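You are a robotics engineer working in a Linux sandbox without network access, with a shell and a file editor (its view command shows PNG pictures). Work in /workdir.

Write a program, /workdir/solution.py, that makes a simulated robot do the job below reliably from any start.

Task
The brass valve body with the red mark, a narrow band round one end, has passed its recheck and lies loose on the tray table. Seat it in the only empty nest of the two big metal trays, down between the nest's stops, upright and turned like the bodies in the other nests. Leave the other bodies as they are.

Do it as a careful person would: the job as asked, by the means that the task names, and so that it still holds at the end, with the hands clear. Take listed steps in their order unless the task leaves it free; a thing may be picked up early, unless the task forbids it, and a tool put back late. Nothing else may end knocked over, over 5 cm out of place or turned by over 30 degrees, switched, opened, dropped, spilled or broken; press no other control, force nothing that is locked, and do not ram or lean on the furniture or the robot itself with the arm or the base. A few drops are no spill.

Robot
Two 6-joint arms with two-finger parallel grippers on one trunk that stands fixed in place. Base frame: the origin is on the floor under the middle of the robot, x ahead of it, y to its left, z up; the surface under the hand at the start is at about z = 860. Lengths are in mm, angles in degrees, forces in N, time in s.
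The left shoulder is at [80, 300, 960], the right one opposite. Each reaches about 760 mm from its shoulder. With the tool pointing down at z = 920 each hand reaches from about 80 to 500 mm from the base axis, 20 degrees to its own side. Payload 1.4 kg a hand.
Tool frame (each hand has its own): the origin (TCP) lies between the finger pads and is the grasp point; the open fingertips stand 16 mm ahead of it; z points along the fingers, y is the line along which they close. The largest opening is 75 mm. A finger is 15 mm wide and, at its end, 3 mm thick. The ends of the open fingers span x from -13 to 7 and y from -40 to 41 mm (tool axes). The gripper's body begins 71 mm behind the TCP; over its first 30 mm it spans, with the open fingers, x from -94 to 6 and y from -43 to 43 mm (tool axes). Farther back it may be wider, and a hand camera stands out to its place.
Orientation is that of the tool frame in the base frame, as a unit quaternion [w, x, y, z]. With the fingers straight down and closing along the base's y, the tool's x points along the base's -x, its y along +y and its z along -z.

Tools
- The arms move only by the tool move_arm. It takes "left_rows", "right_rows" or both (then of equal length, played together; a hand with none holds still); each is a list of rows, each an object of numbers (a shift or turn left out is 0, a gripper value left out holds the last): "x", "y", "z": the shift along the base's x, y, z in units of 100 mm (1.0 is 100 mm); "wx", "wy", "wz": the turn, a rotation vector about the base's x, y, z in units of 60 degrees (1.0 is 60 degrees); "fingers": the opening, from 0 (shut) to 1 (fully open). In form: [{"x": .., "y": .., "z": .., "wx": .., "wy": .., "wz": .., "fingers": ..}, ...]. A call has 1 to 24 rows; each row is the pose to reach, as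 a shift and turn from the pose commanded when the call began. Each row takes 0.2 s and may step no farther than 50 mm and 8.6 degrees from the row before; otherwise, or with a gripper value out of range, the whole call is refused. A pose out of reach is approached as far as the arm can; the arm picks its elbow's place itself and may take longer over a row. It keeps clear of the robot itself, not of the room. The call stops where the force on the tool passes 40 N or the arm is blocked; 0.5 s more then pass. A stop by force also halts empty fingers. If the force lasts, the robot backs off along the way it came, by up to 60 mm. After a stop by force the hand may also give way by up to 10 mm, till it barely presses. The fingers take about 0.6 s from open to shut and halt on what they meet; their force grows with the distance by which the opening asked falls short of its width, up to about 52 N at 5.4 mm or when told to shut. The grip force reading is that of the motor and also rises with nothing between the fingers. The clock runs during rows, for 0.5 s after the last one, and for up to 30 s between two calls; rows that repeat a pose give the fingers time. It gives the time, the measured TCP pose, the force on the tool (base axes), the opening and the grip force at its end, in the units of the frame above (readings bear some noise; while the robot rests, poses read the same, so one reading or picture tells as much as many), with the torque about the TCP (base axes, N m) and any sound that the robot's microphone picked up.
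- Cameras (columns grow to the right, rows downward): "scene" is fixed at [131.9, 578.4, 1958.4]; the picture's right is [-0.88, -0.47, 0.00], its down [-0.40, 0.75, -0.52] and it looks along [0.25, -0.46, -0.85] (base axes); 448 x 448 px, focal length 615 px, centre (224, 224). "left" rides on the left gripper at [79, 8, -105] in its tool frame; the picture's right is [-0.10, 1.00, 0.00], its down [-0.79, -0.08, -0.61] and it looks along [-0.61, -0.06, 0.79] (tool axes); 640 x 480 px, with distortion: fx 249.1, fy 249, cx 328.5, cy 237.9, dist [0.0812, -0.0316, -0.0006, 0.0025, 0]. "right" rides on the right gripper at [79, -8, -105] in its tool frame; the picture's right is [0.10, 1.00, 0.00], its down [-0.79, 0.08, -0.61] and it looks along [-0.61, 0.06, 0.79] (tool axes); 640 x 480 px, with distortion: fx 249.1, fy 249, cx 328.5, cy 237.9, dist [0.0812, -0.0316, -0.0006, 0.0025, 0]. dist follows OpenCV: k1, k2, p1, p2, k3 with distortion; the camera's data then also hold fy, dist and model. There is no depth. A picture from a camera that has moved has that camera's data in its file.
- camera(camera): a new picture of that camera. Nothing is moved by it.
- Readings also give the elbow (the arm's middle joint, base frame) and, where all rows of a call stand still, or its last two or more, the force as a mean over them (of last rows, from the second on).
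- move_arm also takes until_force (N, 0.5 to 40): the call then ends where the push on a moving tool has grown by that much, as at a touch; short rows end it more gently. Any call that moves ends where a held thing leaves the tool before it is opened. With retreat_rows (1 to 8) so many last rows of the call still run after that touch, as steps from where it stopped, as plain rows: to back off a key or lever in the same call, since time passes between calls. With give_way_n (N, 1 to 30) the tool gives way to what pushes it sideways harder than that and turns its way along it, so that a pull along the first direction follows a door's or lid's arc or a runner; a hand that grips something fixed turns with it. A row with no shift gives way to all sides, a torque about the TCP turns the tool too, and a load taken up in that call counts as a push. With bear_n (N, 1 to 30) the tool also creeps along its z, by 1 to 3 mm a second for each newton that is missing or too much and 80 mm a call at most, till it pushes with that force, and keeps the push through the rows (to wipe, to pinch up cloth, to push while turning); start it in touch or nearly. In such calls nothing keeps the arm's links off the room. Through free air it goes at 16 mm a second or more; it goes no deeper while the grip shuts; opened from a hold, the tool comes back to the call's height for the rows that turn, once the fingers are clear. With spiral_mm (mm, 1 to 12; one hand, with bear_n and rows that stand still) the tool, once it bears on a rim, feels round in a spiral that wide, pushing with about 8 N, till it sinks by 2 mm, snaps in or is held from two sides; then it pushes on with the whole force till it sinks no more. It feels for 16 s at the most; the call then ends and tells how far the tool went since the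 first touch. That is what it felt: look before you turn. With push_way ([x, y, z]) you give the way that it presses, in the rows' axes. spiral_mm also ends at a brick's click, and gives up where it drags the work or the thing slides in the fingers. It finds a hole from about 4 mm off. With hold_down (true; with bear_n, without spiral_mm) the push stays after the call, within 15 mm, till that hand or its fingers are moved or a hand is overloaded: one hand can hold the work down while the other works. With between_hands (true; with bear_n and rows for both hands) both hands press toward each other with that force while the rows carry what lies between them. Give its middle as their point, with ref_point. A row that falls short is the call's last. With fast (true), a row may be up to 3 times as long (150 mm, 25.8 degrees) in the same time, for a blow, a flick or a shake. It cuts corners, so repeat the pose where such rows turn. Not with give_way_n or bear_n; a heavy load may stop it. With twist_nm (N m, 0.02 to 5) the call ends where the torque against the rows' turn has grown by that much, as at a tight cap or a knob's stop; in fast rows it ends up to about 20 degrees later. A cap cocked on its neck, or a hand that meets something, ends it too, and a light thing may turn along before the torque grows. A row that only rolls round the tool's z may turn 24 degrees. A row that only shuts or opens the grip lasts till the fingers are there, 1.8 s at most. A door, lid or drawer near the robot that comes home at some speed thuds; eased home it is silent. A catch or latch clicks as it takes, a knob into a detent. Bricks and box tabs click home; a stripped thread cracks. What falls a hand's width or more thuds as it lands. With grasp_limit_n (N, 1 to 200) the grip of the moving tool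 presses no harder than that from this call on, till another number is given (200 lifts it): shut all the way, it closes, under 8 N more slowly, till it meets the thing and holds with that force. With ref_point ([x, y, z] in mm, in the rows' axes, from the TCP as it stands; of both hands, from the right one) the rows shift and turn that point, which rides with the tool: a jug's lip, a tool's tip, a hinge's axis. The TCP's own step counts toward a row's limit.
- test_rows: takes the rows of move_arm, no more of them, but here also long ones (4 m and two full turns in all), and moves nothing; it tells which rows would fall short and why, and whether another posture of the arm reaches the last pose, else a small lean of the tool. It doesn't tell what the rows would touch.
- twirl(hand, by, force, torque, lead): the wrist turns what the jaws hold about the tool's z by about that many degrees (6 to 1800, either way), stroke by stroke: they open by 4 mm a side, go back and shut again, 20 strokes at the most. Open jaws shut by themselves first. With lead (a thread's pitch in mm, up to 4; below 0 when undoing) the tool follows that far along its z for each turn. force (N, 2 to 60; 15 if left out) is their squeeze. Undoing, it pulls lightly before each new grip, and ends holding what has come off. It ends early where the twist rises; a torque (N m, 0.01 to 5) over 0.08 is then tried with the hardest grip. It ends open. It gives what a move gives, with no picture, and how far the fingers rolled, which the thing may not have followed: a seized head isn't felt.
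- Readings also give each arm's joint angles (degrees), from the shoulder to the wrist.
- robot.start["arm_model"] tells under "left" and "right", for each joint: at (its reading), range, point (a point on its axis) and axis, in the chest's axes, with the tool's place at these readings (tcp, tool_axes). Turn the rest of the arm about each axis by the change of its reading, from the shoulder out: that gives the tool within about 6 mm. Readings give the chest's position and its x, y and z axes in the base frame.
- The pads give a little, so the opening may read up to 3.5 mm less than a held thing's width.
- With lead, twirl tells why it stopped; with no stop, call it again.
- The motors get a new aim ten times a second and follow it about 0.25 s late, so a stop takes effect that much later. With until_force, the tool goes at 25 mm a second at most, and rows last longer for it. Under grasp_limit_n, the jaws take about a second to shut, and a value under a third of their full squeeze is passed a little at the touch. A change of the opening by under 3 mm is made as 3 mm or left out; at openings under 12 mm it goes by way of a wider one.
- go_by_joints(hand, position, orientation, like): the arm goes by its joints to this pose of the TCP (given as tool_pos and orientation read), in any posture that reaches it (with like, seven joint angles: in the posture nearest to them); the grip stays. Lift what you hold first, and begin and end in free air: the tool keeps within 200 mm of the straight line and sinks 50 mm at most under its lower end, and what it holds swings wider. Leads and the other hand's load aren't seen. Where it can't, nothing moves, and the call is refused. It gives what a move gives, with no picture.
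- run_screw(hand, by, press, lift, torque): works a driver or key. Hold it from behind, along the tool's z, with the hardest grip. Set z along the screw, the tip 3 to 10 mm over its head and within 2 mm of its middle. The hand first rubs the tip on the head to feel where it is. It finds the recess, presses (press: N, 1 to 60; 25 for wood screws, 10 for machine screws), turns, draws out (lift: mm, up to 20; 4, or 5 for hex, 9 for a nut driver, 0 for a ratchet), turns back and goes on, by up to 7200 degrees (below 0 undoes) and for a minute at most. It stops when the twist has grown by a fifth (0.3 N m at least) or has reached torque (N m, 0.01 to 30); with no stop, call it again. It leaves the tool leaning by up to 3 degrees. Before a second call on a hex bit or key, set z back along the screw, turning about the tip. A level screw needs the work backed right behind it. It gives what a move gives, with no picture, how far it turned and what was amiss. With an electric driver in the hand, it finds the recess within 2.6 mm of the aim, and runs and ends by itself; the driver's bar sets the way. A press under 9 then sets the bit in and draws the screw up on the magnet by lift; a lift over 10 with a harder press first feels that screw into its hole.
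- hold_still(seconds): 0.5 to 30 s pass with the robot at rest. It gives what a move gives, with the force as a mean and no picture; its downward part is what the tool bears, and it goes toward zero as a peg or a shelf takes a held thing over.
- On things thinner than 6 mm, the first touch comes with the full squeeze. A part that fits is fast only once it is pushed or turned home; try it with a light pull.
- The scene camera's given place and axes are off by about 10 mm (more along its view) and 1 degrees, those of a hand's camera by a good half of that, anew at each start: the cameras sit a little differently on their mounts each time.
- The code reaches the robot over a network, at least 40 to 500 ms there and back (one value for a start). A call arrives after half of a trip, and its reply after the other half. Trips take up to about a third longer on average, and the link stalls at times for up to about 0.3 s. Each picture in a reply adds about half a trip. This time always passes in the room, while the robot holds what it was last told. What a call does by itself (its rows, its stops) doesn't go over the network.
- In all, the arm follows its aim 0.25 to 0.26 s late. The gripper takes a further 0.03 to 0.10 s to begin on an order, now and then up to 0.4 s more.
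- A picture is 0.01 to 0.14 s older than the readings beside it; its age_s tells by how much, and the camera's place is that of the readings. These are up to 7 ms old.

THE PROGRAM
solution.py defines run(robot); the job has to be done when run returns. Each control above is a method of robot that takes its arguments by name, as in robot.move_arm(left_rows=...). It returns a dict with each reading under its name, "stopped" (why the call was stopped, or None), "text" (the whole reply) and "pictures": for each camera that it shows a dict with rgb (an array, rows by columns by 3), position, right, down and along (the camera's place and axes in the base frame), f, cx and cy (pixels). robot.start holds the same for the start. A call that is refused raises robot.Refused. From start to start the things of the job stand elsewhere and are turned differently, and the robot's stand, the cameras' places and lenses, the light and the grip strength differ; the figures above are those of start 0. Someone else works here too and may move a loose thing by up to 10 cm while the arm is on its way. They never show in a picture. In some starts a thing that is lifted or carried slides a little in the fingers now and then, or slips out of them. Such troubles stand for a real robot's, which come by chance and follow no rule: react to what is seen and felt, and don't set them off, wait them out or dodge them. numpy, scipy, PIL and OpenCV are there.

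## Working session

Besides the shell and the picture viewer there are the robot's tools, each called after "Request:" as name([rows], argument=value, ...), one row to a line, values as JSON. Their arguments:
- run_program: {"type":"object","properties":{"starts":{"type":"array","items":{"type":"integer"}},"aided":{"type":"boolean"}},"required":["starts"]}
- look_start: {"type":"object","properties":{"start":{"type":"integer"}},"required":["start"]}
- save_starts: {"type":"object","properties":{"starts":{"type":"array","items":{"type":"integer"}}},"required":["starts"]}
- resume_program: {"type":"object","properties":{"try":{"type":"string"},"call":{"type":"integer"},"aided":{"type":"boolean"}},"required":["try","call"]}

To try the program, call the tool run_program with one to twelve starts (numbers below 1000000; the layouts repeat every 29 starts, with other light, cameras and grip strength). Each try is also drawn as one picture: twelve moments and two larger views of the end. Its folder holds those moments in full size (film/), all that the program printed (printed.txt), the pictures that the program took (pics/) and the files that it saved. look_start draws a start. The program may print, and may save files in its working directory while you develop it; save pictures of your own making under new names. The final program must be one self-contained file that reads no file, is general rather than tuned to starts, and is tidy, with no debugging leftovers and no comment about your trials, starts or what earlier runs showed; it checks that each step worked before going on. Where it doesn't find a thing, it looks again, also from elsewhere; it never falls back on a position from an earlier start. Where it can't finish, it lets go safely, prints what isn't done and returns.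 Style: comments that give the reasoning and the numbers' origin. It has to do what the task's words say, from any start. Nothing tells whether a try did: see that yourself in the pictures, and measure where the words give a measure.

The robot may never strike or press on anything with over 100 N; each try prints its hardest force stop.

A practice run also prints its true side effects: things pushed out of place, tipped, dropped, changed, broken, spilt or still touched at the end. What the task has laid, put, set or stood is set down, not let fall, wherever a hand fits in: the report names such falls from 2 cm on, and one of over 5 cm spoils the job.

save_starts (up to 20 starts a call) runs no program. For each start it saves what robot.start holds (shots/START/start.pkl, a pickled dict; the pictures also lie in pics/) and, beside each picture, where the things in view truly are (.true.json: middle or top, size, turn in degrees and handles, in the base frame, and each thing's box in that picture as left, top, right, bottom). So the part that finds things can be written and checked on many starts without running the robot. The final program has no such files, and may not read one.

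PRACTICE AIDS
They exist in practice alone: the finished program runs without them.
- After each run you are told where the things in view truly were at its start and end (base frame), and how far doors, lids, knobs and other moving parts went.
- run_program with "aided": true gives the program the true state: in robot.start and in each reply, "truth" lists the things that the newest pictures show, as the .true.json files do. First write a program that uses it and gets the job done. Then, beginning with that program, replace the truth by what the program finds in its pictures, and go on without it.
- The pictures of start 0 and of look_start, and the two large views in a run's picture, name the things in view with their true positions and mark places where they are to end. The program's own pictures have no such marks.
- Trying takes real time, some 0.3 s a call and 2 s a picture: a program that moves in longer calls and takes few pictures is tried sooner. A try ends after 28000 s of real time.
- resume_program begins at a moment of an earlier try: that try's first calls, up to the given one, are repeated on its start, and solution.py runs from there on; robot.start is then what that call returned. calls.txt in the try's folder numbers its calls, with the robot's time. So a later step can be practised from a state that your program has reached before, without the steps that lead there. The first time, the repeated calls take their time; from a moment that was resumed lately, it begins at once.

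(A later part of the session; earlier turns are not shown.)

View /workdir/dev/sheet0.png

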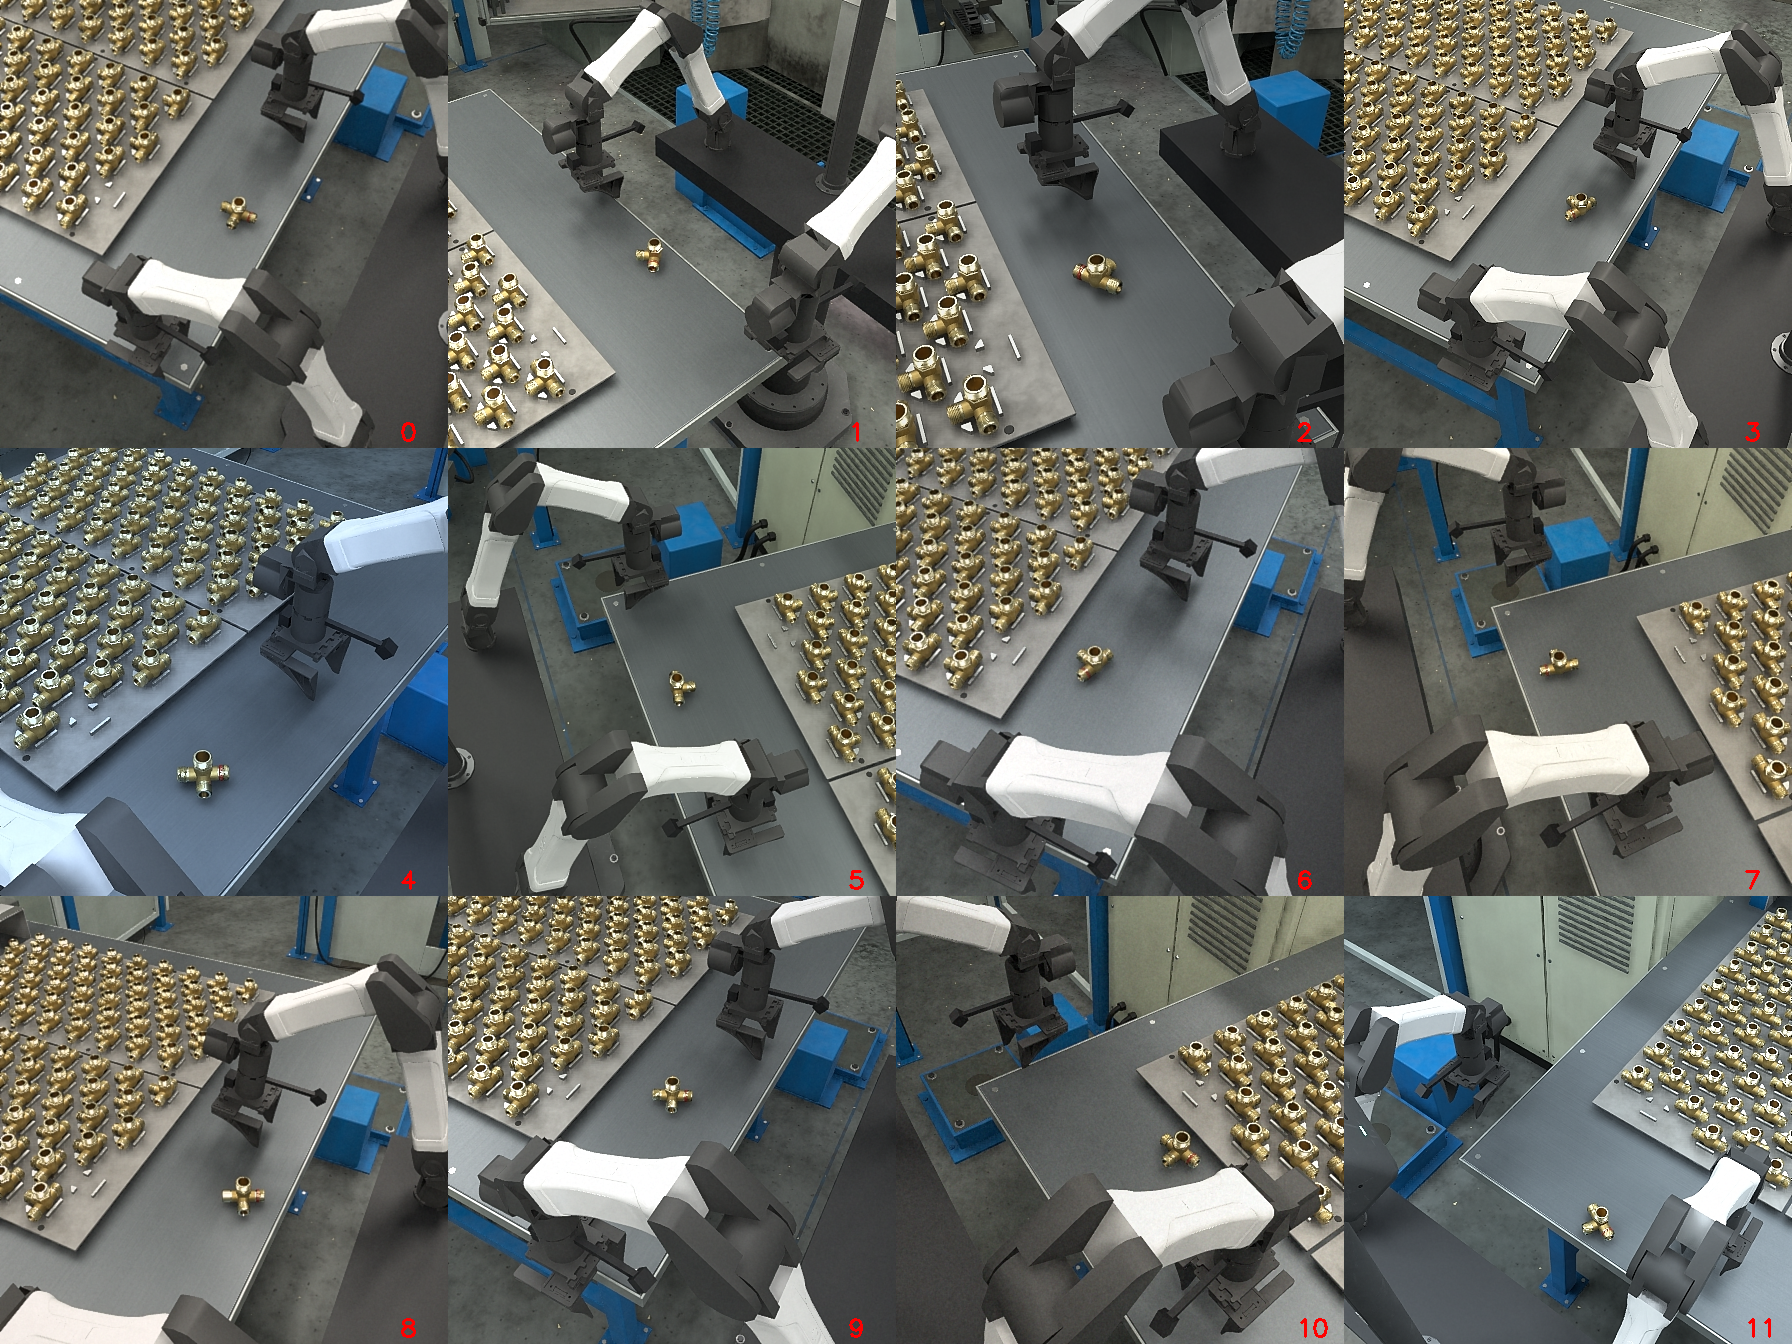

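View /workdir/dev/a.png

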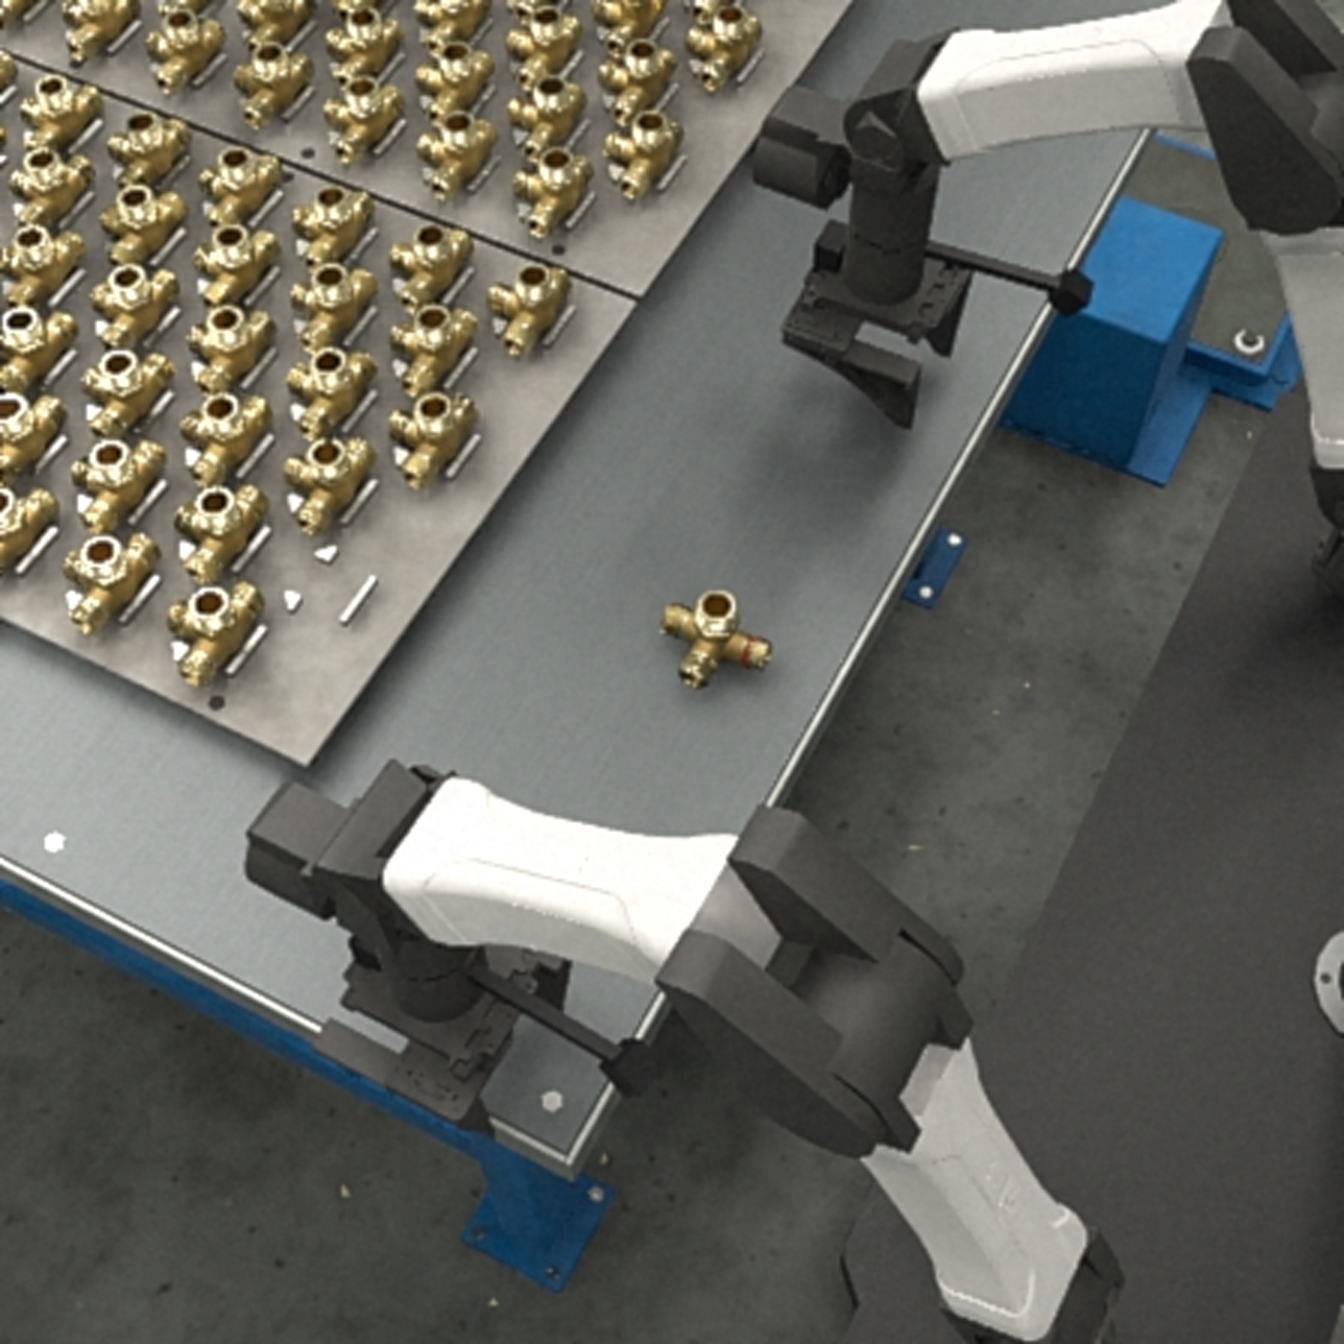

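View /workdir/dev/sheet1.png

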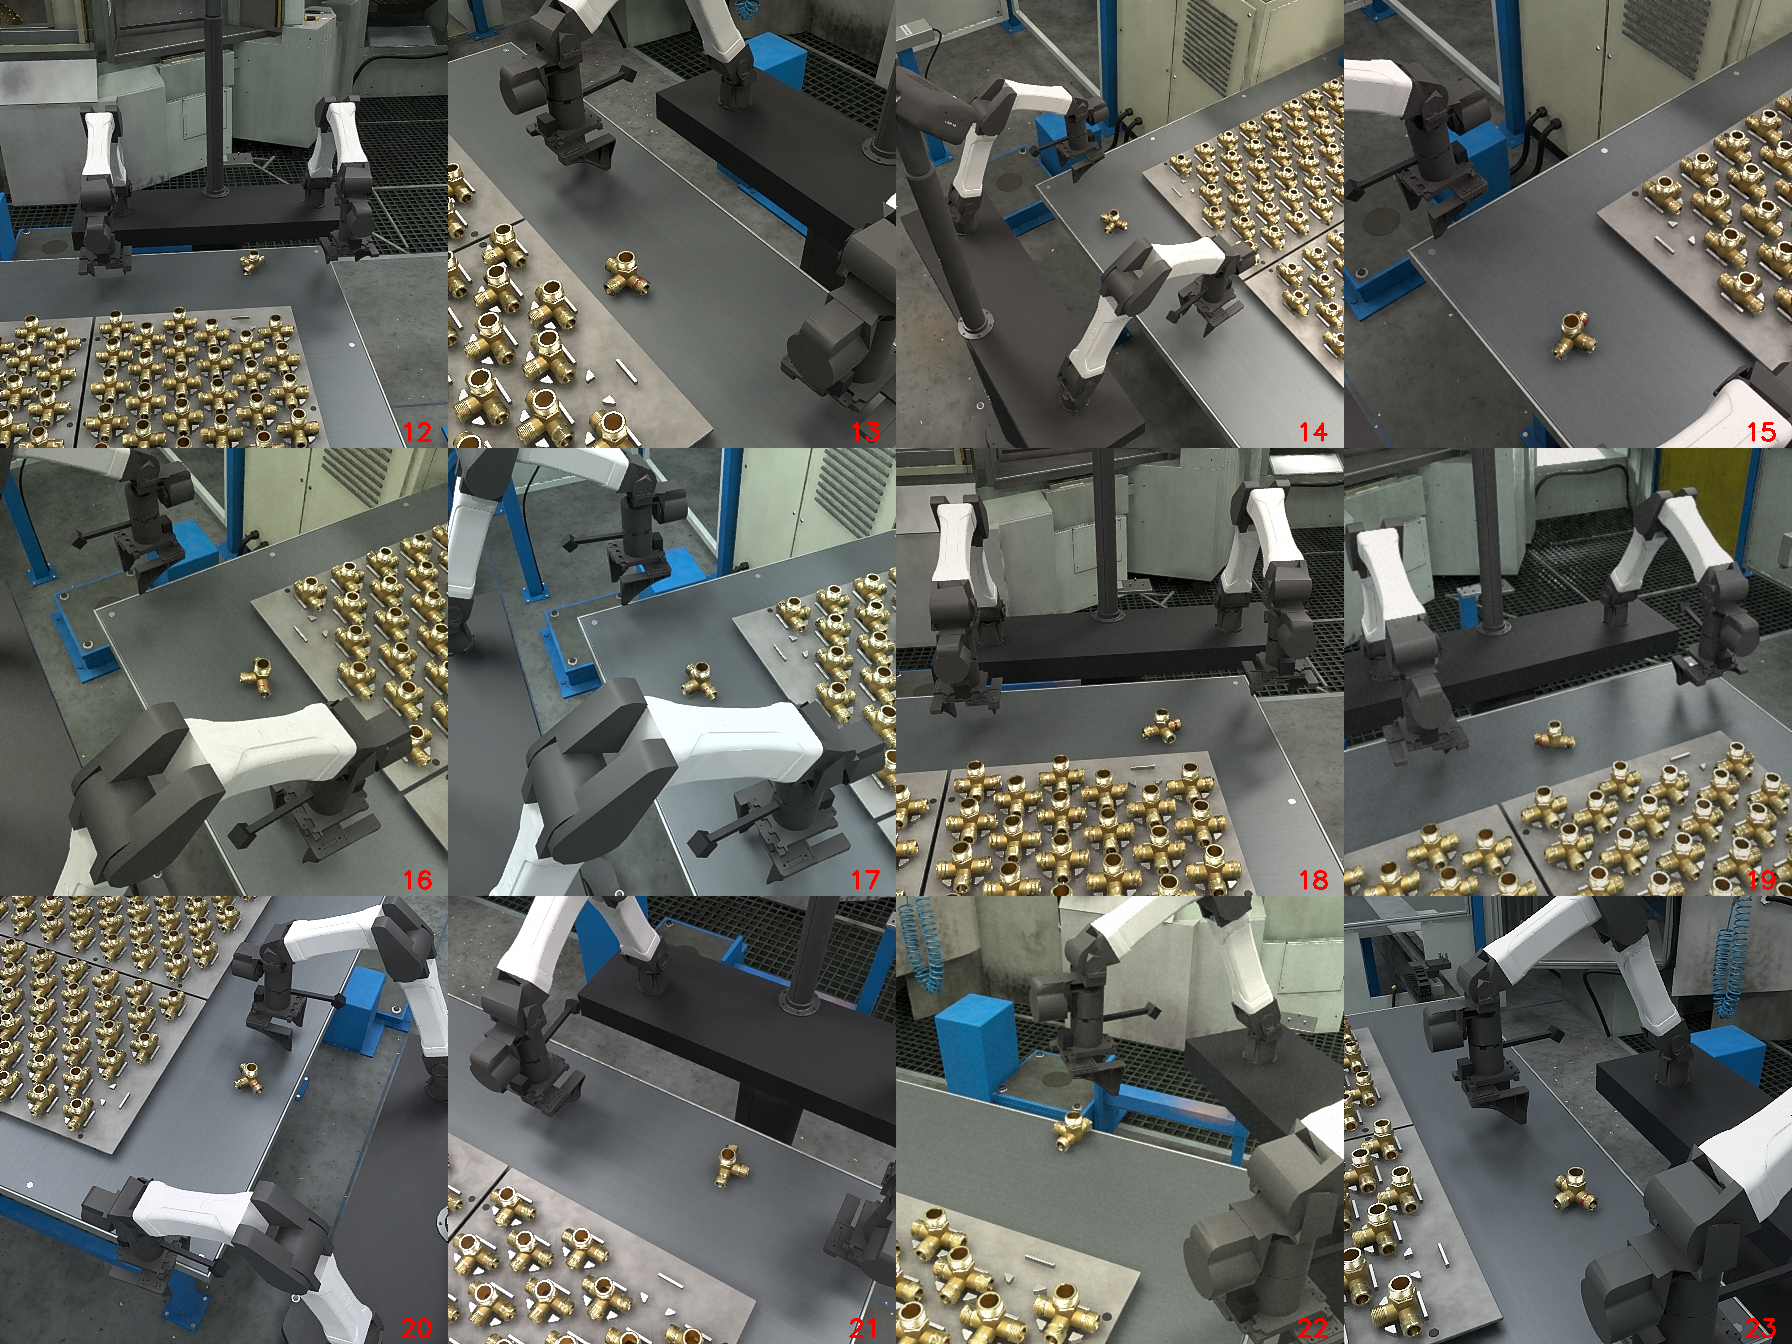

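View /workdir/dev/sheet2.png

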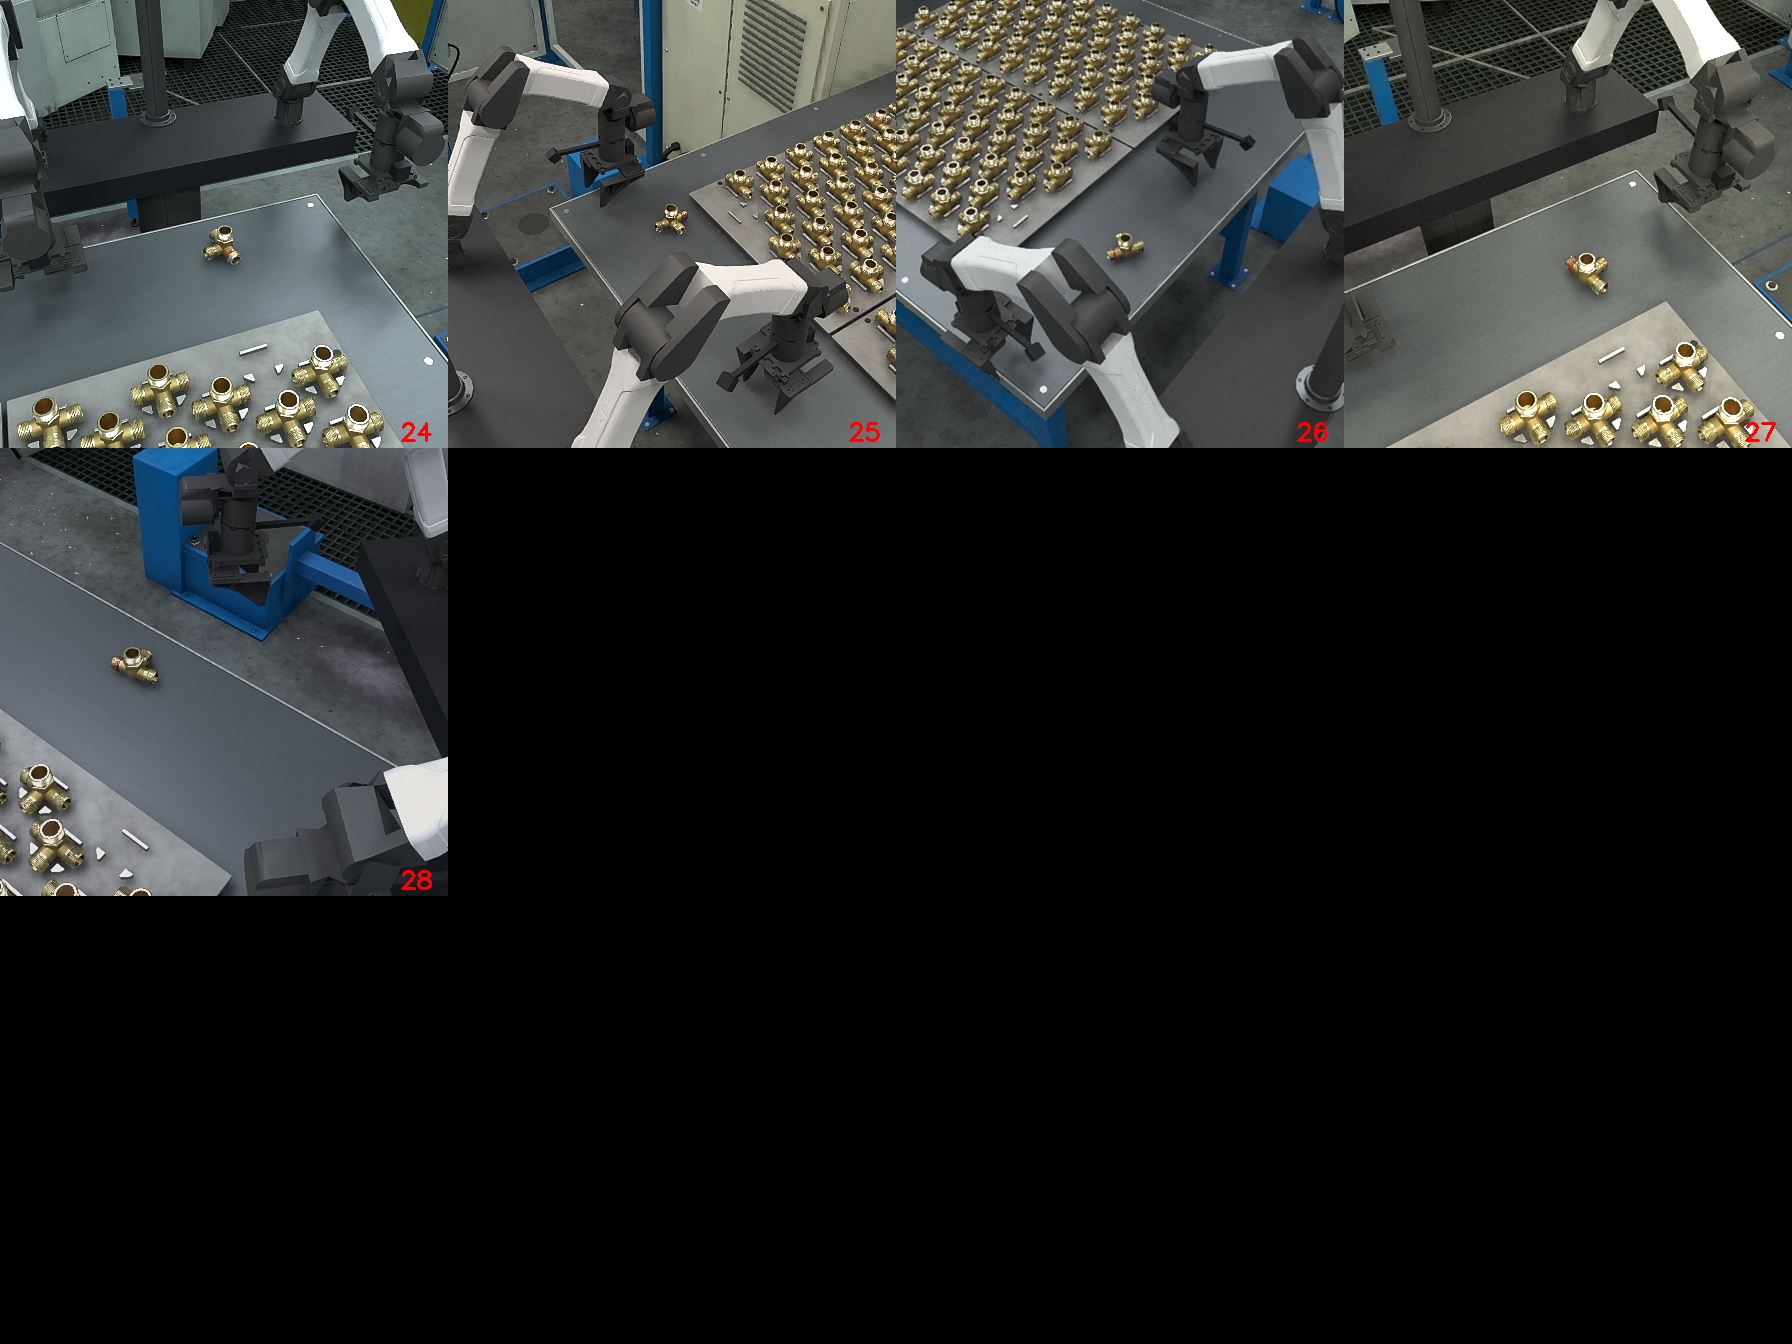

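```bash
cd /workdir; cat > dev/kin.py <<'EOF'
import numpy as np
from scipy.spatial.transform import Rotation as Rot

def rot(v):
    return Rot.from_rotvec(v).as_matrix()
def rotvec(R):
    return Rot.from_matrix(R).as_rotvec()
def quat2R(q):
    return Rot.from_quat([q[1], q[2], q[3], q[0]]).as_matrix()
def R2quat(R):
    q = Rot.from_matrix(R).as_quat()
    return [float(q[3]), float(q[0]), float(q[1]), float(q[2])]
DOWN = np.diag([-1.0, 1.0, -1.0])
def tool_R(az, lean, roll=0.0):
    a, l, r = np.radians([az, lean, roll])
    return rot([0, 0, a]) @ rot([0, -l, 0]) @ DOWN @ rot([0, 0, r])

class Chain:
    J = [0, 1, 3, 4, 5, 6]
    def __init__(self, start, side):
        m = start['arm_model'][side]
        c = np.array(start['chest position'], float)
        self.at = np.array(m['at'])[self.J]
        self.lim = np.array(m['range'])[self.J]
        self.pt = np.array(m['point'])[self.J] + c
        ax = np.array(m['axis'])[self.J]
        self.ax = ax / np.linalg.norm(ax, axis=1)[:, None]
        self.p0 = np.array(m['tcp']) + c
        self.R0 = Rot.from_matrix(np.array(m['tool_axes']).T).as_matrix()
    def fk(self, q, full=False):
        R, t = np.eye(3), np.zeros(3)
        pts, axs = [], []
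        for i in range(6):
            pts.append(R @ self.pt[i] + t); axs.append(R @ self.ax[i])
            Ri = rot(self.ax[i] * np.radians(q[i] - self.at[i]))
            t = t + R @ (self.pt[i] - Ri @ self.pt[i])
            R = R @ Ri
        p, Rt = R @ self.p0 + t, R @ self.R0
        if full:
            return p, Rt, np.array(pts), np.array(axs)
        return p, Rt
    def ik(self, p, R, q0=None, margin=2.0):
        q = np.array(self.at if q0 is None else q0, float)
        lo, hi = self.lim[:, 0] + margin, self.lim[:, 1] - margin
        lo[2] = 16
        for it in range(80):
            pc, Rc, pts, axs = self.fk(q, True)
            e = np.r_[p - pc, 200 * rotvec(R @ Rc.T)]
            if np.linalg.norm(e) < 0.05: break
            Jm = np.vstack([np.cross(axs, pc - pts).T, 200 * axs.T])
            dq = np.degrees(np.linalg.solve(Jm.T @ Jm + 20 * np.eye(6), Jm.T @ e))
            dq *= min(1, 15 / np.abs(dq).max())
            q = np.clip(q + dq, lo, hi)
        return q, float(np.linalg.norm(e))
EOF
cat > dev/t1.py <<'EOF'
import pickle,sys
sys.path.insert(0,'dev')
from kin import *
s=pickle.load(open('shots/0/start.pkl','rb'))
L=Chain(s,'left'); Rr=Chain(s,'right')
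for n in [(634,111),(634,11),(684,11),(734,11)]:
    az=np.degrees(np.arctan2(n[1]-300,n[0]-60))
    for lean in range(35,85,5):
        q,e=L.ik(np.array([*n,922.]),tool_R(az,lean))
        print(n,lean,q.round(0),round(e,1))
for p,az,lean,roll in [((436,0,950),-40,0,0),((436,0,950),0,0,0),((600,61,1020),-25,45,90),((600,61,1020),-25,45,-90),((560,61,1000),-25,30,0)]:
    q,e=L.ik(np.array(p,float),tool_R(az,lean,roll)); print(p,az,lean,roll,q.round(),round(e,1))
EOF
python3 dev/t1.py
```

```text
(634, 111) 35 [18. 69. 16. 62. 90.  0.] 8.3
(634, 111) 40 [18. 53. 47. 40. 90.  0.] 0.0
(634, 111) 45 [18. 47. 60. 28. 90.  0.] 0.0
(634, 111) 50 [18. 43. 71. 16. 90.  0.] 0.0
(634, 111) 55 [18. 40. 79.  6. 90.  0.] 0.0
(634, 111) 60 [18. 38. 86. -4. 90.  0.] 0.0
(634, 111) 65 [ 18.  37.  93. -14.  90.   0.] 0.0
(634, 111) 70 [ 18.  36.  98. -24.  90.   0.] 0.0
(634, 111) 75 [ 18.  37. 102. -34.  90.   0.] 0.0
(634, 111) 80 [ 18.  38. 106. -44.  90.   0.] 0.0
(634, 11) 35 [27. 88. 16. 86. 90.  0.] 309.7
(634, 11) 40 [27. 78. 16. 68. 90.  0.] 183.6
(634, 11) 45 [27. 63. 31. 41. 90.  0.] 0.0
(634, 11) 50 [27. 54. 50. 25. 90.  0.] 0.0
(634, 11) 55 [27. 50. 62. 13. 90.  0.] 0.0
(634, 11) 60 [27. 47. 71.  2. 90.  0.] 0.0
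(634, 11) 65 [27. 45. 79. -8. 90.  0.] 0.0
(634, 11) 70 [ 27.  44.  85. -18.  90.   0.] 0.0
(634, 11) 75 [ 27.  44.  90. -28.  90.   0.] 0.0
(634, 11) 80 [ 27.  44.  93. -38.  90.   0.] 0.0
(684, 11) 35 [25. 97. 16. 86. 90.  0.] 418.3
(684, 11) 40 [25. 94. 16. 86. 90.  0.] 394.5
(684, 11) 45 [25. 89. 16. 86. 90.  0.] 367.1
(684, 11) 50 [25. 79. 16. 52. 90.  0.] 180.7
(684, 11) 55 [25. 70. 24. 32. 90.  0.] 0.0
(684, 11) 60 [25. 60. 46. 14. 90.  0.] 0.0
(684, 11) 65 [25. 56. 57.  1. 90.  0.] 0.0
(684, 11) 70 [ 25.  54.  65. -10.  90.   0.] 0.0
(684, 11) 75 [ 25.  53.  72. -20.  90.   0.] 0.0
(684, 11) 80 [ 25.  53.  76. -30.  90.   0.] 0.0
(734, 11) 35 [ 23. 104.  16.  86.  90.   0.] 508.9
(734, 11) 40 [ 23. 101.  16.  86.  90.   0.] 491.3
(734, 11) 45 [23. 98. 16. 86. 90.  0.] 472.3
(734, 11) 50 [23. 95. 16. 86. 90.  0.] 451.2
(734, 11) 55 [23. 89. 16. 63. 90.  0.] 273.9
(734, 11) 60 [23. 88. 16. 44. 90.  0.] 158.8
(734, 11) 65 [23. 71. 27. 18. 90.  0.] 152.0
(734, 11) 70 [23. 72. 32.  7. 90.  0.] 0.0
(734, 11) 75 [23. 67. 45. -7. 90.  0.] 0.0
(734, 11) 80 [ 23.  65.  53. -18.  90.   0.] 0.0
(436, 0, 950) -40 0 0 [39. 82. 16. 86. 90. -1.] 168.2
(436, 0, 950) 0 0 0 [36. 79. 16. 86. 90. 36.] 150.3
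(600, 61, 1020) -25 45 90 [ 29.  35.  66.  34.  93. -87.] 0.0
(600, 61, 1020) -25 45 -90 [18. 35. 65. 35. 85. 85.] 0.0
(560, 61, 1000) -25 30 0 [26. 68. 16. 86. 90.  1.] 133.9
```

```bash
cd /workdir; cat > dev/explore1.py <<'EOF'
import pickle, time
LOG=[]
def keep(tag, r):
    LOG.append((tag, r)); pickle.dump(LOG, open('log.pkl','wb'))

class Arm:
    def __init__(self, robot, side):
        self.robot, self.side = robot, side
        self.chain = Chain(robot.start, side)
        self.update(robot.start)
        self.cp, self.cR = self.p.copy(), self.R.copy()
    def update(self, r):
        s = self.side
        self.last = r
        self.p = np.array(r[s + '_tool_pos'], float); self.R = quat2R(r[s + '_orientation'])
        self.q = np.array(r[s + '_joint angles'])[Chain.J]
    def go(self, p, R, fingers=None, step=40, turn=7, hold=0, **kw):
        p = np.array(p, float)
        while True:
            d = p - self.cp; w = np.degrees(rotvec(R @ self.cR.T))
            n = max(1, int(np.ceil(max(np.linalg.norm(d) / step, np.linalg.norm(w) / turn))))
            m = min(n, 24-hold)
            rows = []
            for i in list(range(1, m + 1))+[m]*hold:
                a = i / n
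                row = dict(zip(('x', 'y', 'z', 'wx', 'wy', 'wz'), map(float, np.r_[d * a / 100, w * a / 60])))
                if fingers is not None: row['fingers'] = fingers
                rows.append(row)
            r = self.robot.move_arm(**{self.side + '_rows': rows}, **kw)
            self.update(r)
            self.cp = self.cp + d * m / n; self.cR = rot(np.radians(w * m / n)) @ self.cR
            print(self.side, 'cmd', self.cp.round(1), 'err', (self.p - self.cp).round(1), np.degrees(rotvec(self.R @ self.cR.T)).round(1), self.q, r[self.side+'_ft_force'], r['stopped'], list(r['pictures']))
            if m == n or r['stopped']: return r

def run(robot):
    T = robot.start['truth']
    print(T if not isinstance(T,list) else [t for t in T if t['name']!='brass valve body'])
    L = Arm(robot, 'left'); Rr = Arm(robot, 'right')
    keep('start', robot.start)
    r = L.go(L.cp + [0, 0, 100], L.cR); print(r['text']); print(r.keys())
    for p, az, lean in [((400, 20, 960), -40, 10), ((425, -5, 935), -40, 20), ((415, 0, 935), -60, 40), ((415, 0, 990), -40, 20)]:
        r = L.go(p, tool_R(az, lean)); keep('body', r)
    for p, az, lean, roll in [((560, 100, 1000), -25, 35, 0), ((640, 70, 980), -25, 50, 0), ((640,70,1000), -25, 55, 0), ((660, 70, 980), -25, 55, 80), ((680, 70, 970), -25, 55, 110)]:
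        r = L.go(p, tool_R(az, lean, roll)); keep('nest', r)
    r = robot.camera(camera='scene'); print(r['text']); keep('scene', r)
EOF
cat dev/kin.py dev/explore1.py > solution.py
```

```text
(no output)
```

Request:
run_program(starts=[0], aided=true)

```text
start 0: the program ran to its end; ended at 18 s after 11 calls; force stops 0; side effects: none; picture: runs/004_start0/film.png
truly, at the start (base frame, mm): red-marked valve body middle [436.0, -21.0, 885.0], turned -179.0 degrees; empty tray nest top [691.0, 61.0, 880.0], turned 90.0 degrees; brass valve body middle [696.0, -218.0, 905.0], turned 92.0 degrees; brass valve body middle [696.0, -401.0, 905.0], turned 90.0 degrees; brass valve body middle [740.0, -331.0, 905.0], turned 91.0 degrees; brass valve body middle [696.0, -78.0, 905.0], turned 91.0 degrees; brass valve body middle [740.0, -149.0, 905.0], turned 89.0 degrees; brass valve body middle [740.0, 131.0, 905.0], turned 92.0 degrees; brass valve body middle [740.0, -472.0, 905.0], turned 89.0 degrees; brass valve body middle [696.0, -542.0, 905.0], turned 88.0 degrees; brass valve body middle [785.0, -219.0, 905.0], turned 88.0 degrees; brass valve body middle [785.0, -401.0, 905.0], turned 92.0 degrees; brass valve body middle [830.0, -332.0, 905.0], turned 91.0 degrees; brass valve body middle [785.0, -80.0, 905.0], turned 89.0 degrees; brass valve body middle [740.0, -9.0, 905.0], turned 91.0 degrees; brass valve body middle [785.0, 61.0, 905.0], turned 91.0 degrees
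truly, at the end (base frame, mm): red-marked valve body middle [436.0, -21.0, 885.0], turned -179.0 degrees; empty tray nest top [691.0, 61.0, 880.0], turned 90.0 degrees; brass valve body middle [740.0, 131.0, 905.0], turned 92.0 degrees; brass valve body middle [740.0, -9.0, 905.0], turned 91.0 degrees; brass valve body middle [785.0, 61.0, 905.0], turned 91.0 degrees; brass valve body middle [696.0, -78.0, 905.0], turned 91.0 degrees; brass valve body middle [830.0, 130.0, 905.0], turned 89.0 degrees; brass valve body middle [830.0, -9.0, 905.0], turned 90.0 degrees; brass valve body middle [785.0, -80.0, 905.0], turned 89.0 degrees; brass valve body middle [874.0, 61.0, 905.0], turned 91.0 degrees; brass valve body middle [740.0, -149.0, 905.0], turned 89.0 degrees; brass valve body middle [874.0, -79.0, 905.0], turned 89.0 degrees; brass valve body middle [919.0, 130.0, 905.0], turned 89.0 degrees; brass valve body middle [919.0, -9.0, 905.0], turned 90.0 degrees; brass valve body middle [830.0, -150.0, 905.0], turned 88.0 degrees; brass valve body middle [963.0, 61.0, 905.0], turned 92.0 degrees
, 880.0], 'size': [84.0, 68.0], 'yaw': 90.0}]
left cmd [397.5 299.5 986.1] err [ 0.  -0.7 -5.6] [0.  0.8 0. ] [ 0.4 25.3 73.5 81.8 90.4 -0.2] [-2.5, -0.5, -3.2] None []
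clock: 1.3
left_tool_pos: [397.5, 298.8, 980.5]
left_orientation: [-0.005, 0.005, 1.0, 0.004]
left_ft_force: [-2.5, -0.5, -3.2]
left_moment: [0.0, -0.04, -0.01]
left_gripper_width: 75.0
left_grasp_force: 0.2
left_joint angles: [0.4, 25.3, 0.0, 73.5, 81.8, 90.4, -0.2]
left_elbow: [192.8, 299.0, 1198.8]
right_tool_pos: [398.2, -299.0, 885.4]
right_orientation: [0.004, -0.005, 1.0, -0.003]
right_ft_force: [0.1, -0.1, 0.1]
right_moment: [0.0, 0.0, -0.01]
right_gripper_width: 75.0
right_grasp_force: 0.1
right_joint angles: [0.4, 26.6, 0.0, 93.2, 59.8, 90.4, -0.2]
right_elbow: [198.1, -298.9, 1196.1]
left joints allow a turn about the tool's z of: [120.0, -120.0]
chest position: [-0.0, 0.1, 960.1]
chest axes: [[1.0, 0.0, 0.0], [0.0, 1.0, 0.0], [0.0, 0.0, 1.0]]
dict_keys(['stopped', 'text', 'clock', 'left_tool_pos', 'left_orientation', 'left_ft_force', 'left_moment', 'left_gripper_width', 'left_grasp_force', 'left_joint angles', 'left_elbow', 'right_tool_pos', 'right_orientation', 'right_ft_force', 'right_moment', 'right_gripper_width', 'right_grasp_force', 'right_joint angles', 'right_elbow', "left joints allow a turn about the tool's z of", 'chest position', 'chest axes', 'truth', 'pictures'])
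left cmd [400.  20. 960.] err [ 0.4 -0.4  0.8] [-0.5 -0.2  0.3] [39.4 40.7 52.8 76.  89.7 -0.2] [-1.5, 0.7, -0.6] None []
left cmd [425.  -5. 935.] err [ 1.9  0.8 -6.4] [0.4 0.7 0.1] [39.6 39.3 63.2 58.4 89.7 -0.3] [7.6, -6.6, 2.8] None []
left cmd [415.   0. 935.] err [ 0.  -1.  -3.8] [0.6 0.7 0.1] [ 36.8  20.   97.7  25.5  75.6 -18.1] [5.1, -3.0, 1.7] None []
left cmd [415.   0. 990.] err [-0.1  0.   3. ] [-0.6 -0.3 -0.2] [40.1 36.2 53.8 69.4 89.6 -0.1] [-6.2, 4.7, -3.5] None []
left cmd [ 560.  100. 1000.] err [-3.9 -0.1  5.7] [ 0.2 -0.3  0.1] [21.7 39.7 49.2 55.9 88.3 -2.8] [4.6, -2.4, 2.9] None []
left cmd [640.  70. 980.] err [-5.  -0.4  1.8] [ 0.2  0.4 -0.2] [21.2 47.7 48.3 34.5 86.9 -2.6] [-1.3, 0.4, 0.2] None []
left cmd [ 640.   70. 1000.] err [ -1.9  -0.3 -13.7] [ 0.7  1.4 -0.3] [21.  44.2 56.  26.4 86.6 -2.6] [4.4, -2.5, -1.1] None []
left cmd [660.  70. 980.] err [ 0.9  1.  -9.2] [0.1 1.2 0.1] [ 24.6  43.5  67.6  15.1  89.7 -79.9] [7.3, -3.5, -0.6] None []
left cmd [680.  70. 970.] err [-1.1 -2.1 12.1] [-0.6 -0.6  0.1] [  23.9   44.1   69.8   10.3   88.9 -110.4] [3.5, -2.3, 3.0] None []
taken
```

```bash
cd /workdir; python3 - <<'EOF'
s=open('dev/explore1.py').read()
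s=s.replace("keep('body', r)","keep('body', robot.camera(camera='left'))").replace("keep('nest', r)","keep('nest', robot.camera(camera='left'))")
s=s.replace("r = robot.camera(camera='scene'); print(r['text'])","r = robot.camera(camera='scene'); print(r.keys())")
open('dev/explore1.py','w').write(s)
EOF
cat dev/kin.py dev/explore1.py > solution.py
```

```text
(no output)
```

Request:
run_program(starts=[0], aided=true)

```text
start 0: the program ran to its end; ended at 21 s after 20 calls; force stops 0; side effects: none; picture: runs/005_start0/film.png
truly, at the start (base frame, mm): red-marked valve body middle [436.0, -21.0, 885.0], turned -179.0 degrees; empty tray nest top [691.0, 61.0, 880.0], turned 90.0 degrees; brass valve body middle [696.0, -218.0, 905.0], turned 92.0 degrees; brass valve body middle [696.0, -401.0, 905.0], turned 90.0 degrees; brass valve body middle [740.0, -331.0, 905.0], turned 91.0 degrees; brass valve body middle [696.0, -78.0, 905.0], turned 91.0 degrees; brass valve body middle [740.0, -149.0, 905.0], turned 89.0 degrees; brass valve body middle [740.0, 131.0, 905.0], turned 92.0 degrees; brass valve body middle [740.0, -472.0, 905.0], turned 89.0 degrees; brass valve body middle [696.0, -542.0, 905.0], turned 88.0 degrees; brass valve body middle [785.0, -219.0, 905.0], turned 88.0 degrees; brass valve body middle [785.0, -401.0, 905.0], turned 92.0 degrees; brass valve body middle [830.0, -332.0, 905.0], turned 91.0 degrees; brass valve body middle [785.0, -80.0, 905.0], turned 89.0 degrees; brass valve body middle [740.0, -9.0, 905.0], turned 91.0 degrees; brass valve body middle [785.0, 61.0, 905.0], turned 91.0 degrees
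truly, at the end (base frame, mm): red-marked valve body middle [436.0, -21.0, 885.0], turned -179.0 degrees; empty tray nest top [691.0, 61.0, 880.0], turned 90.0 degrees; brass valve body middle [740.0, 131.0, 905.0], turned 92.0 degrees; brass valve body middle [740.0, -9.0, 905.0], turned 91.0 degrees; brass valve body middle [785.0, 61.0, 905.0], turned 91.0 degrees; brass valve body middle [696.0, -78.0, 905.0], turned 91.0 degrees; brass valve body middle [830.0, 130.0, 905.0], turned 89.0 degrees; brass valve body middle [830.0, -9.0, 905.0], turned 90.0 degrees; brass valve body middle [785.0, -80.0, 905.0], turned 89.0 degrees; brass valve body middle [874.0, 61.0, 905.0], turned 91.0 degrees; brass valve body middle [740.0, -149.0, 905.0], turned 89.0 degrees; brass valve body middle [874.0, -79.0, 905.0], turned 89.0 degrees; brass valve body middle [919.0, 130.0, 905.0], turned 89.0 degrees; brass valve body middle [919.0, -9.0, 905.0], turned 90.0 degrees; brass valve body middle [830.0, -150.0, 905.0], turned 88.0 degrees; brass valve body middle [963.0, 61.0, 905.0], turned 92.0 degrees
 [397.5 299.5 986.1] err [ 0.3 -0.8 -5.9] [0.  0.8 0. ] [ 0.4 25.4 73.5 81.7 90.4 -0.2] [-2.5, -0.5, -3.1] None []
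clock: 1.3
left_tool_pos: [397.8, 298.7, 980.2]
left_orientation: [-0.005, 0.005, 1.0, 0.004]
left_ft_force: [-2.5, -0.5, -3.1]
left_moment: [0.0, -0.04, -0.01]
left_gripper_width: 75.0
left_grasp_force: 0.2
left_joint angles: [0.4, 25.4, 0.0, 73.5, 81.7, 90.4, -0.2]
left_elbow: [192.8, 299.0, 1198.8]
right_tool_pos: [398.2, -299.0, 885.4]
right_orientation: [0.004, -0.005, 1.0, -0.003]
right_ft_force: [0.1, -0.1, 0.1]
right_moment: [0.0, 0.0, -0.01]
right_gripper_width: 75.0
right_grasp_force: 0.1
right_joint angles: [0.4, 26.6, 0.0, 93.2, 59.8, 90.4, -0.2]
right_elbow: [198.1, -298.9, 1196.1]
left joints allow a turn about the tool's z of: [120.0, -120.0]
chest position: [-0.0, 0.1, 960.1]
chest axes: [[1.0, 0.0, 0.0], [0.0, 1.0, 0.0], [0.0, 0.0, 1.0]]
dict_keys(['stopped', 'text', 'clock', 'left_tool_pos', 'left_orientation', 'left_ft_force', 'left_moment', 'left_gripper_width', 'left_grasp_force', 'left_joint angles', 'left_elbow', 'right_tool_pos', 'right_orientation', 'right_ft_force', 'right_moment', 'right_gripper_width', 'right_grasp_force', 'right_joint angles', 'right_elbow', "left joints allow a turn about the tool's z of", 'chest position', 'chest axes', 'truth', 'pictures'])
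left cmd [400.  20. 960.] err [1.1 0.  0.4] [-0.6 -0.   0.4] [39.3 41.1 52.3 76.3 89.6 -0.2] [-5.6, 4.2, -3.0] None []
left cmd [425.  -5. 935.] err [ 2.2  0.6 -7.3] [0.6 0.8 0. ] [39.6 39.6 62.8 58.6 89.9 -0.2] [7.1, -5.3, 1.6] None []
left cmd [415.   0. 935.] err [ 0.1 -0.6 -3.7] [0.5 0.5 0.2] [ 36.7  19.9  97.9  25.2  75.4 -18.1] [4.8, -4.0, 1.5] None []
left cmd [415.   0. 990.] err [0.  0.5 2.6] [-0.4 -0.1 -0.3] [40.  36.8 52.8 70.1 89.6 -0.2] [-7.8, 7.3, -4.5] None []
left cmd [ 560.  100. 1000.] err [-5.7 -1.   4.1] [ 0.1  0.3 -0.2] [21.7 39.9 49.  56.4 88.  -2.8] [-0.3, 0.9, -0.1] None []
left cmd [640.  70. 980.] err [-5.9 -0.5  2.5] [ 0.3  0.3 -0.3] [21.3 47.5 48.7 34.3 87.1 -2.7] [-13.9, 4.9, -2.9] None []
left cmd [ 640.   70. 1000.] err [ -1.6  -1.6 -13.1] [ 0.6  1.3 -0.2] [21.1 44.3 55.8 26.4 86.7 -2.5] [12.2, -4.5, 3.0] None []
left cmd [660.  70. 980.] err [  0.4   0.2 -10.2] [0.1 1.3 0.1] [ 24.7  43.6  67.4  15.3  89.5 -79.7] [6.6, -2.4, 1.4] None []
left cmd [680.  70. 970.] err [-0.8 -2.3 12.5] [-0.6 -0.7  0.3] [  23.9   44.1   69.8   10.1   89.1 -110.3] [1.9, -1.9, 2.3] None []
dict_keys(['stopped', 'text', 'taken', 'truth', 'pictures'])
```

```bash
cd /workdir; d=$(ls -d runs/* | tail -1); ls -R $d; tail -2 $d/printed.txt; cat $d/calls.txt | cut -c1-200 | head -8
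```

```text
runs/005_start0:
calls.txt
film
film.png
log.pkl
pics
printed.txt
solution.py

runs/005_start0/film:
00_0s.png
01_0s.png
02_5s.png
03_5s.png
04_12s.png
05_12s.png
06_18s.png
07_18s.png
08_21s.png
09_21s.png
10_21s.png
11_21s.png

runs/005_start0/pics:
000_left.json
000_left.png
000_right.json
000_right.png
000_scene.json
000_scene.png
003_left.json
003_left.png
006_left.json
006_left.png
008_left.json
008_left.png
010_left.json
010_left.png
013_left.json
013_left.png
015_left.json
015_left.png
017_left.json
017_left.png
020_left.json
020_left.png
022_left.json
022_left.png
023_scene.json
023_scene.png
left cmd [680.  70. 970.] err [-0.8 -2.3 12.5] [-0.6 -0.7  0.3] [  23.9   44.1   69.8   10.1   89.1 -110.3] [1.9, -1.9, 2.3] None []
dict_keys(['stopped', 'text', 'taken', 'truth', 'pictures'])
1 1.3 s move_arm
2 3.7 s move_arm
3 3.9 s camera
4 5.2 s move_arm
5 5.4 s camera
6 7.3 s move_arm
7 7.6 s camera
8 9.6 s move_arm
```

```bash
cd /workdir; cat > dev/mont.py <<'EOF'
import sys,cv2,numpy as np
def mont(ims,cols,out,scale=1):
    h=max(i.shape[0] for i in ims); w=max(i.shape[1] for i in ims)
    ims=[np.pad(i,((0,h-i.shape[0]),(0,w-i.shape[1]),(0,0))) for i in ims]
    while len(ims)%cols: ims.append(ims[0]*0)
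    g=np.vstack([np.hstack(ims[r:r+cols]) for r in range(0,len(ims),cols)])
    if scale!=1: g=cv2.resize(g,None,fx=scale,fy=scale,interpolation=cv2.INTER_CUBIC if scale>1 else cv2.INTER_AREA)
    cv2.imwrite(out,g)
if __name__=='__main__':
    mont([cv2.imread(f) for f in sys.argv[3:]],int(sys.argv[2]),sys.argv[1])
EOF
python3 dev/mont.py dev/a.png 3 runs/005_start0/pics/0{03,06,08,10,13,15,17,20,22}_left.png
```

```text
(no output)
```

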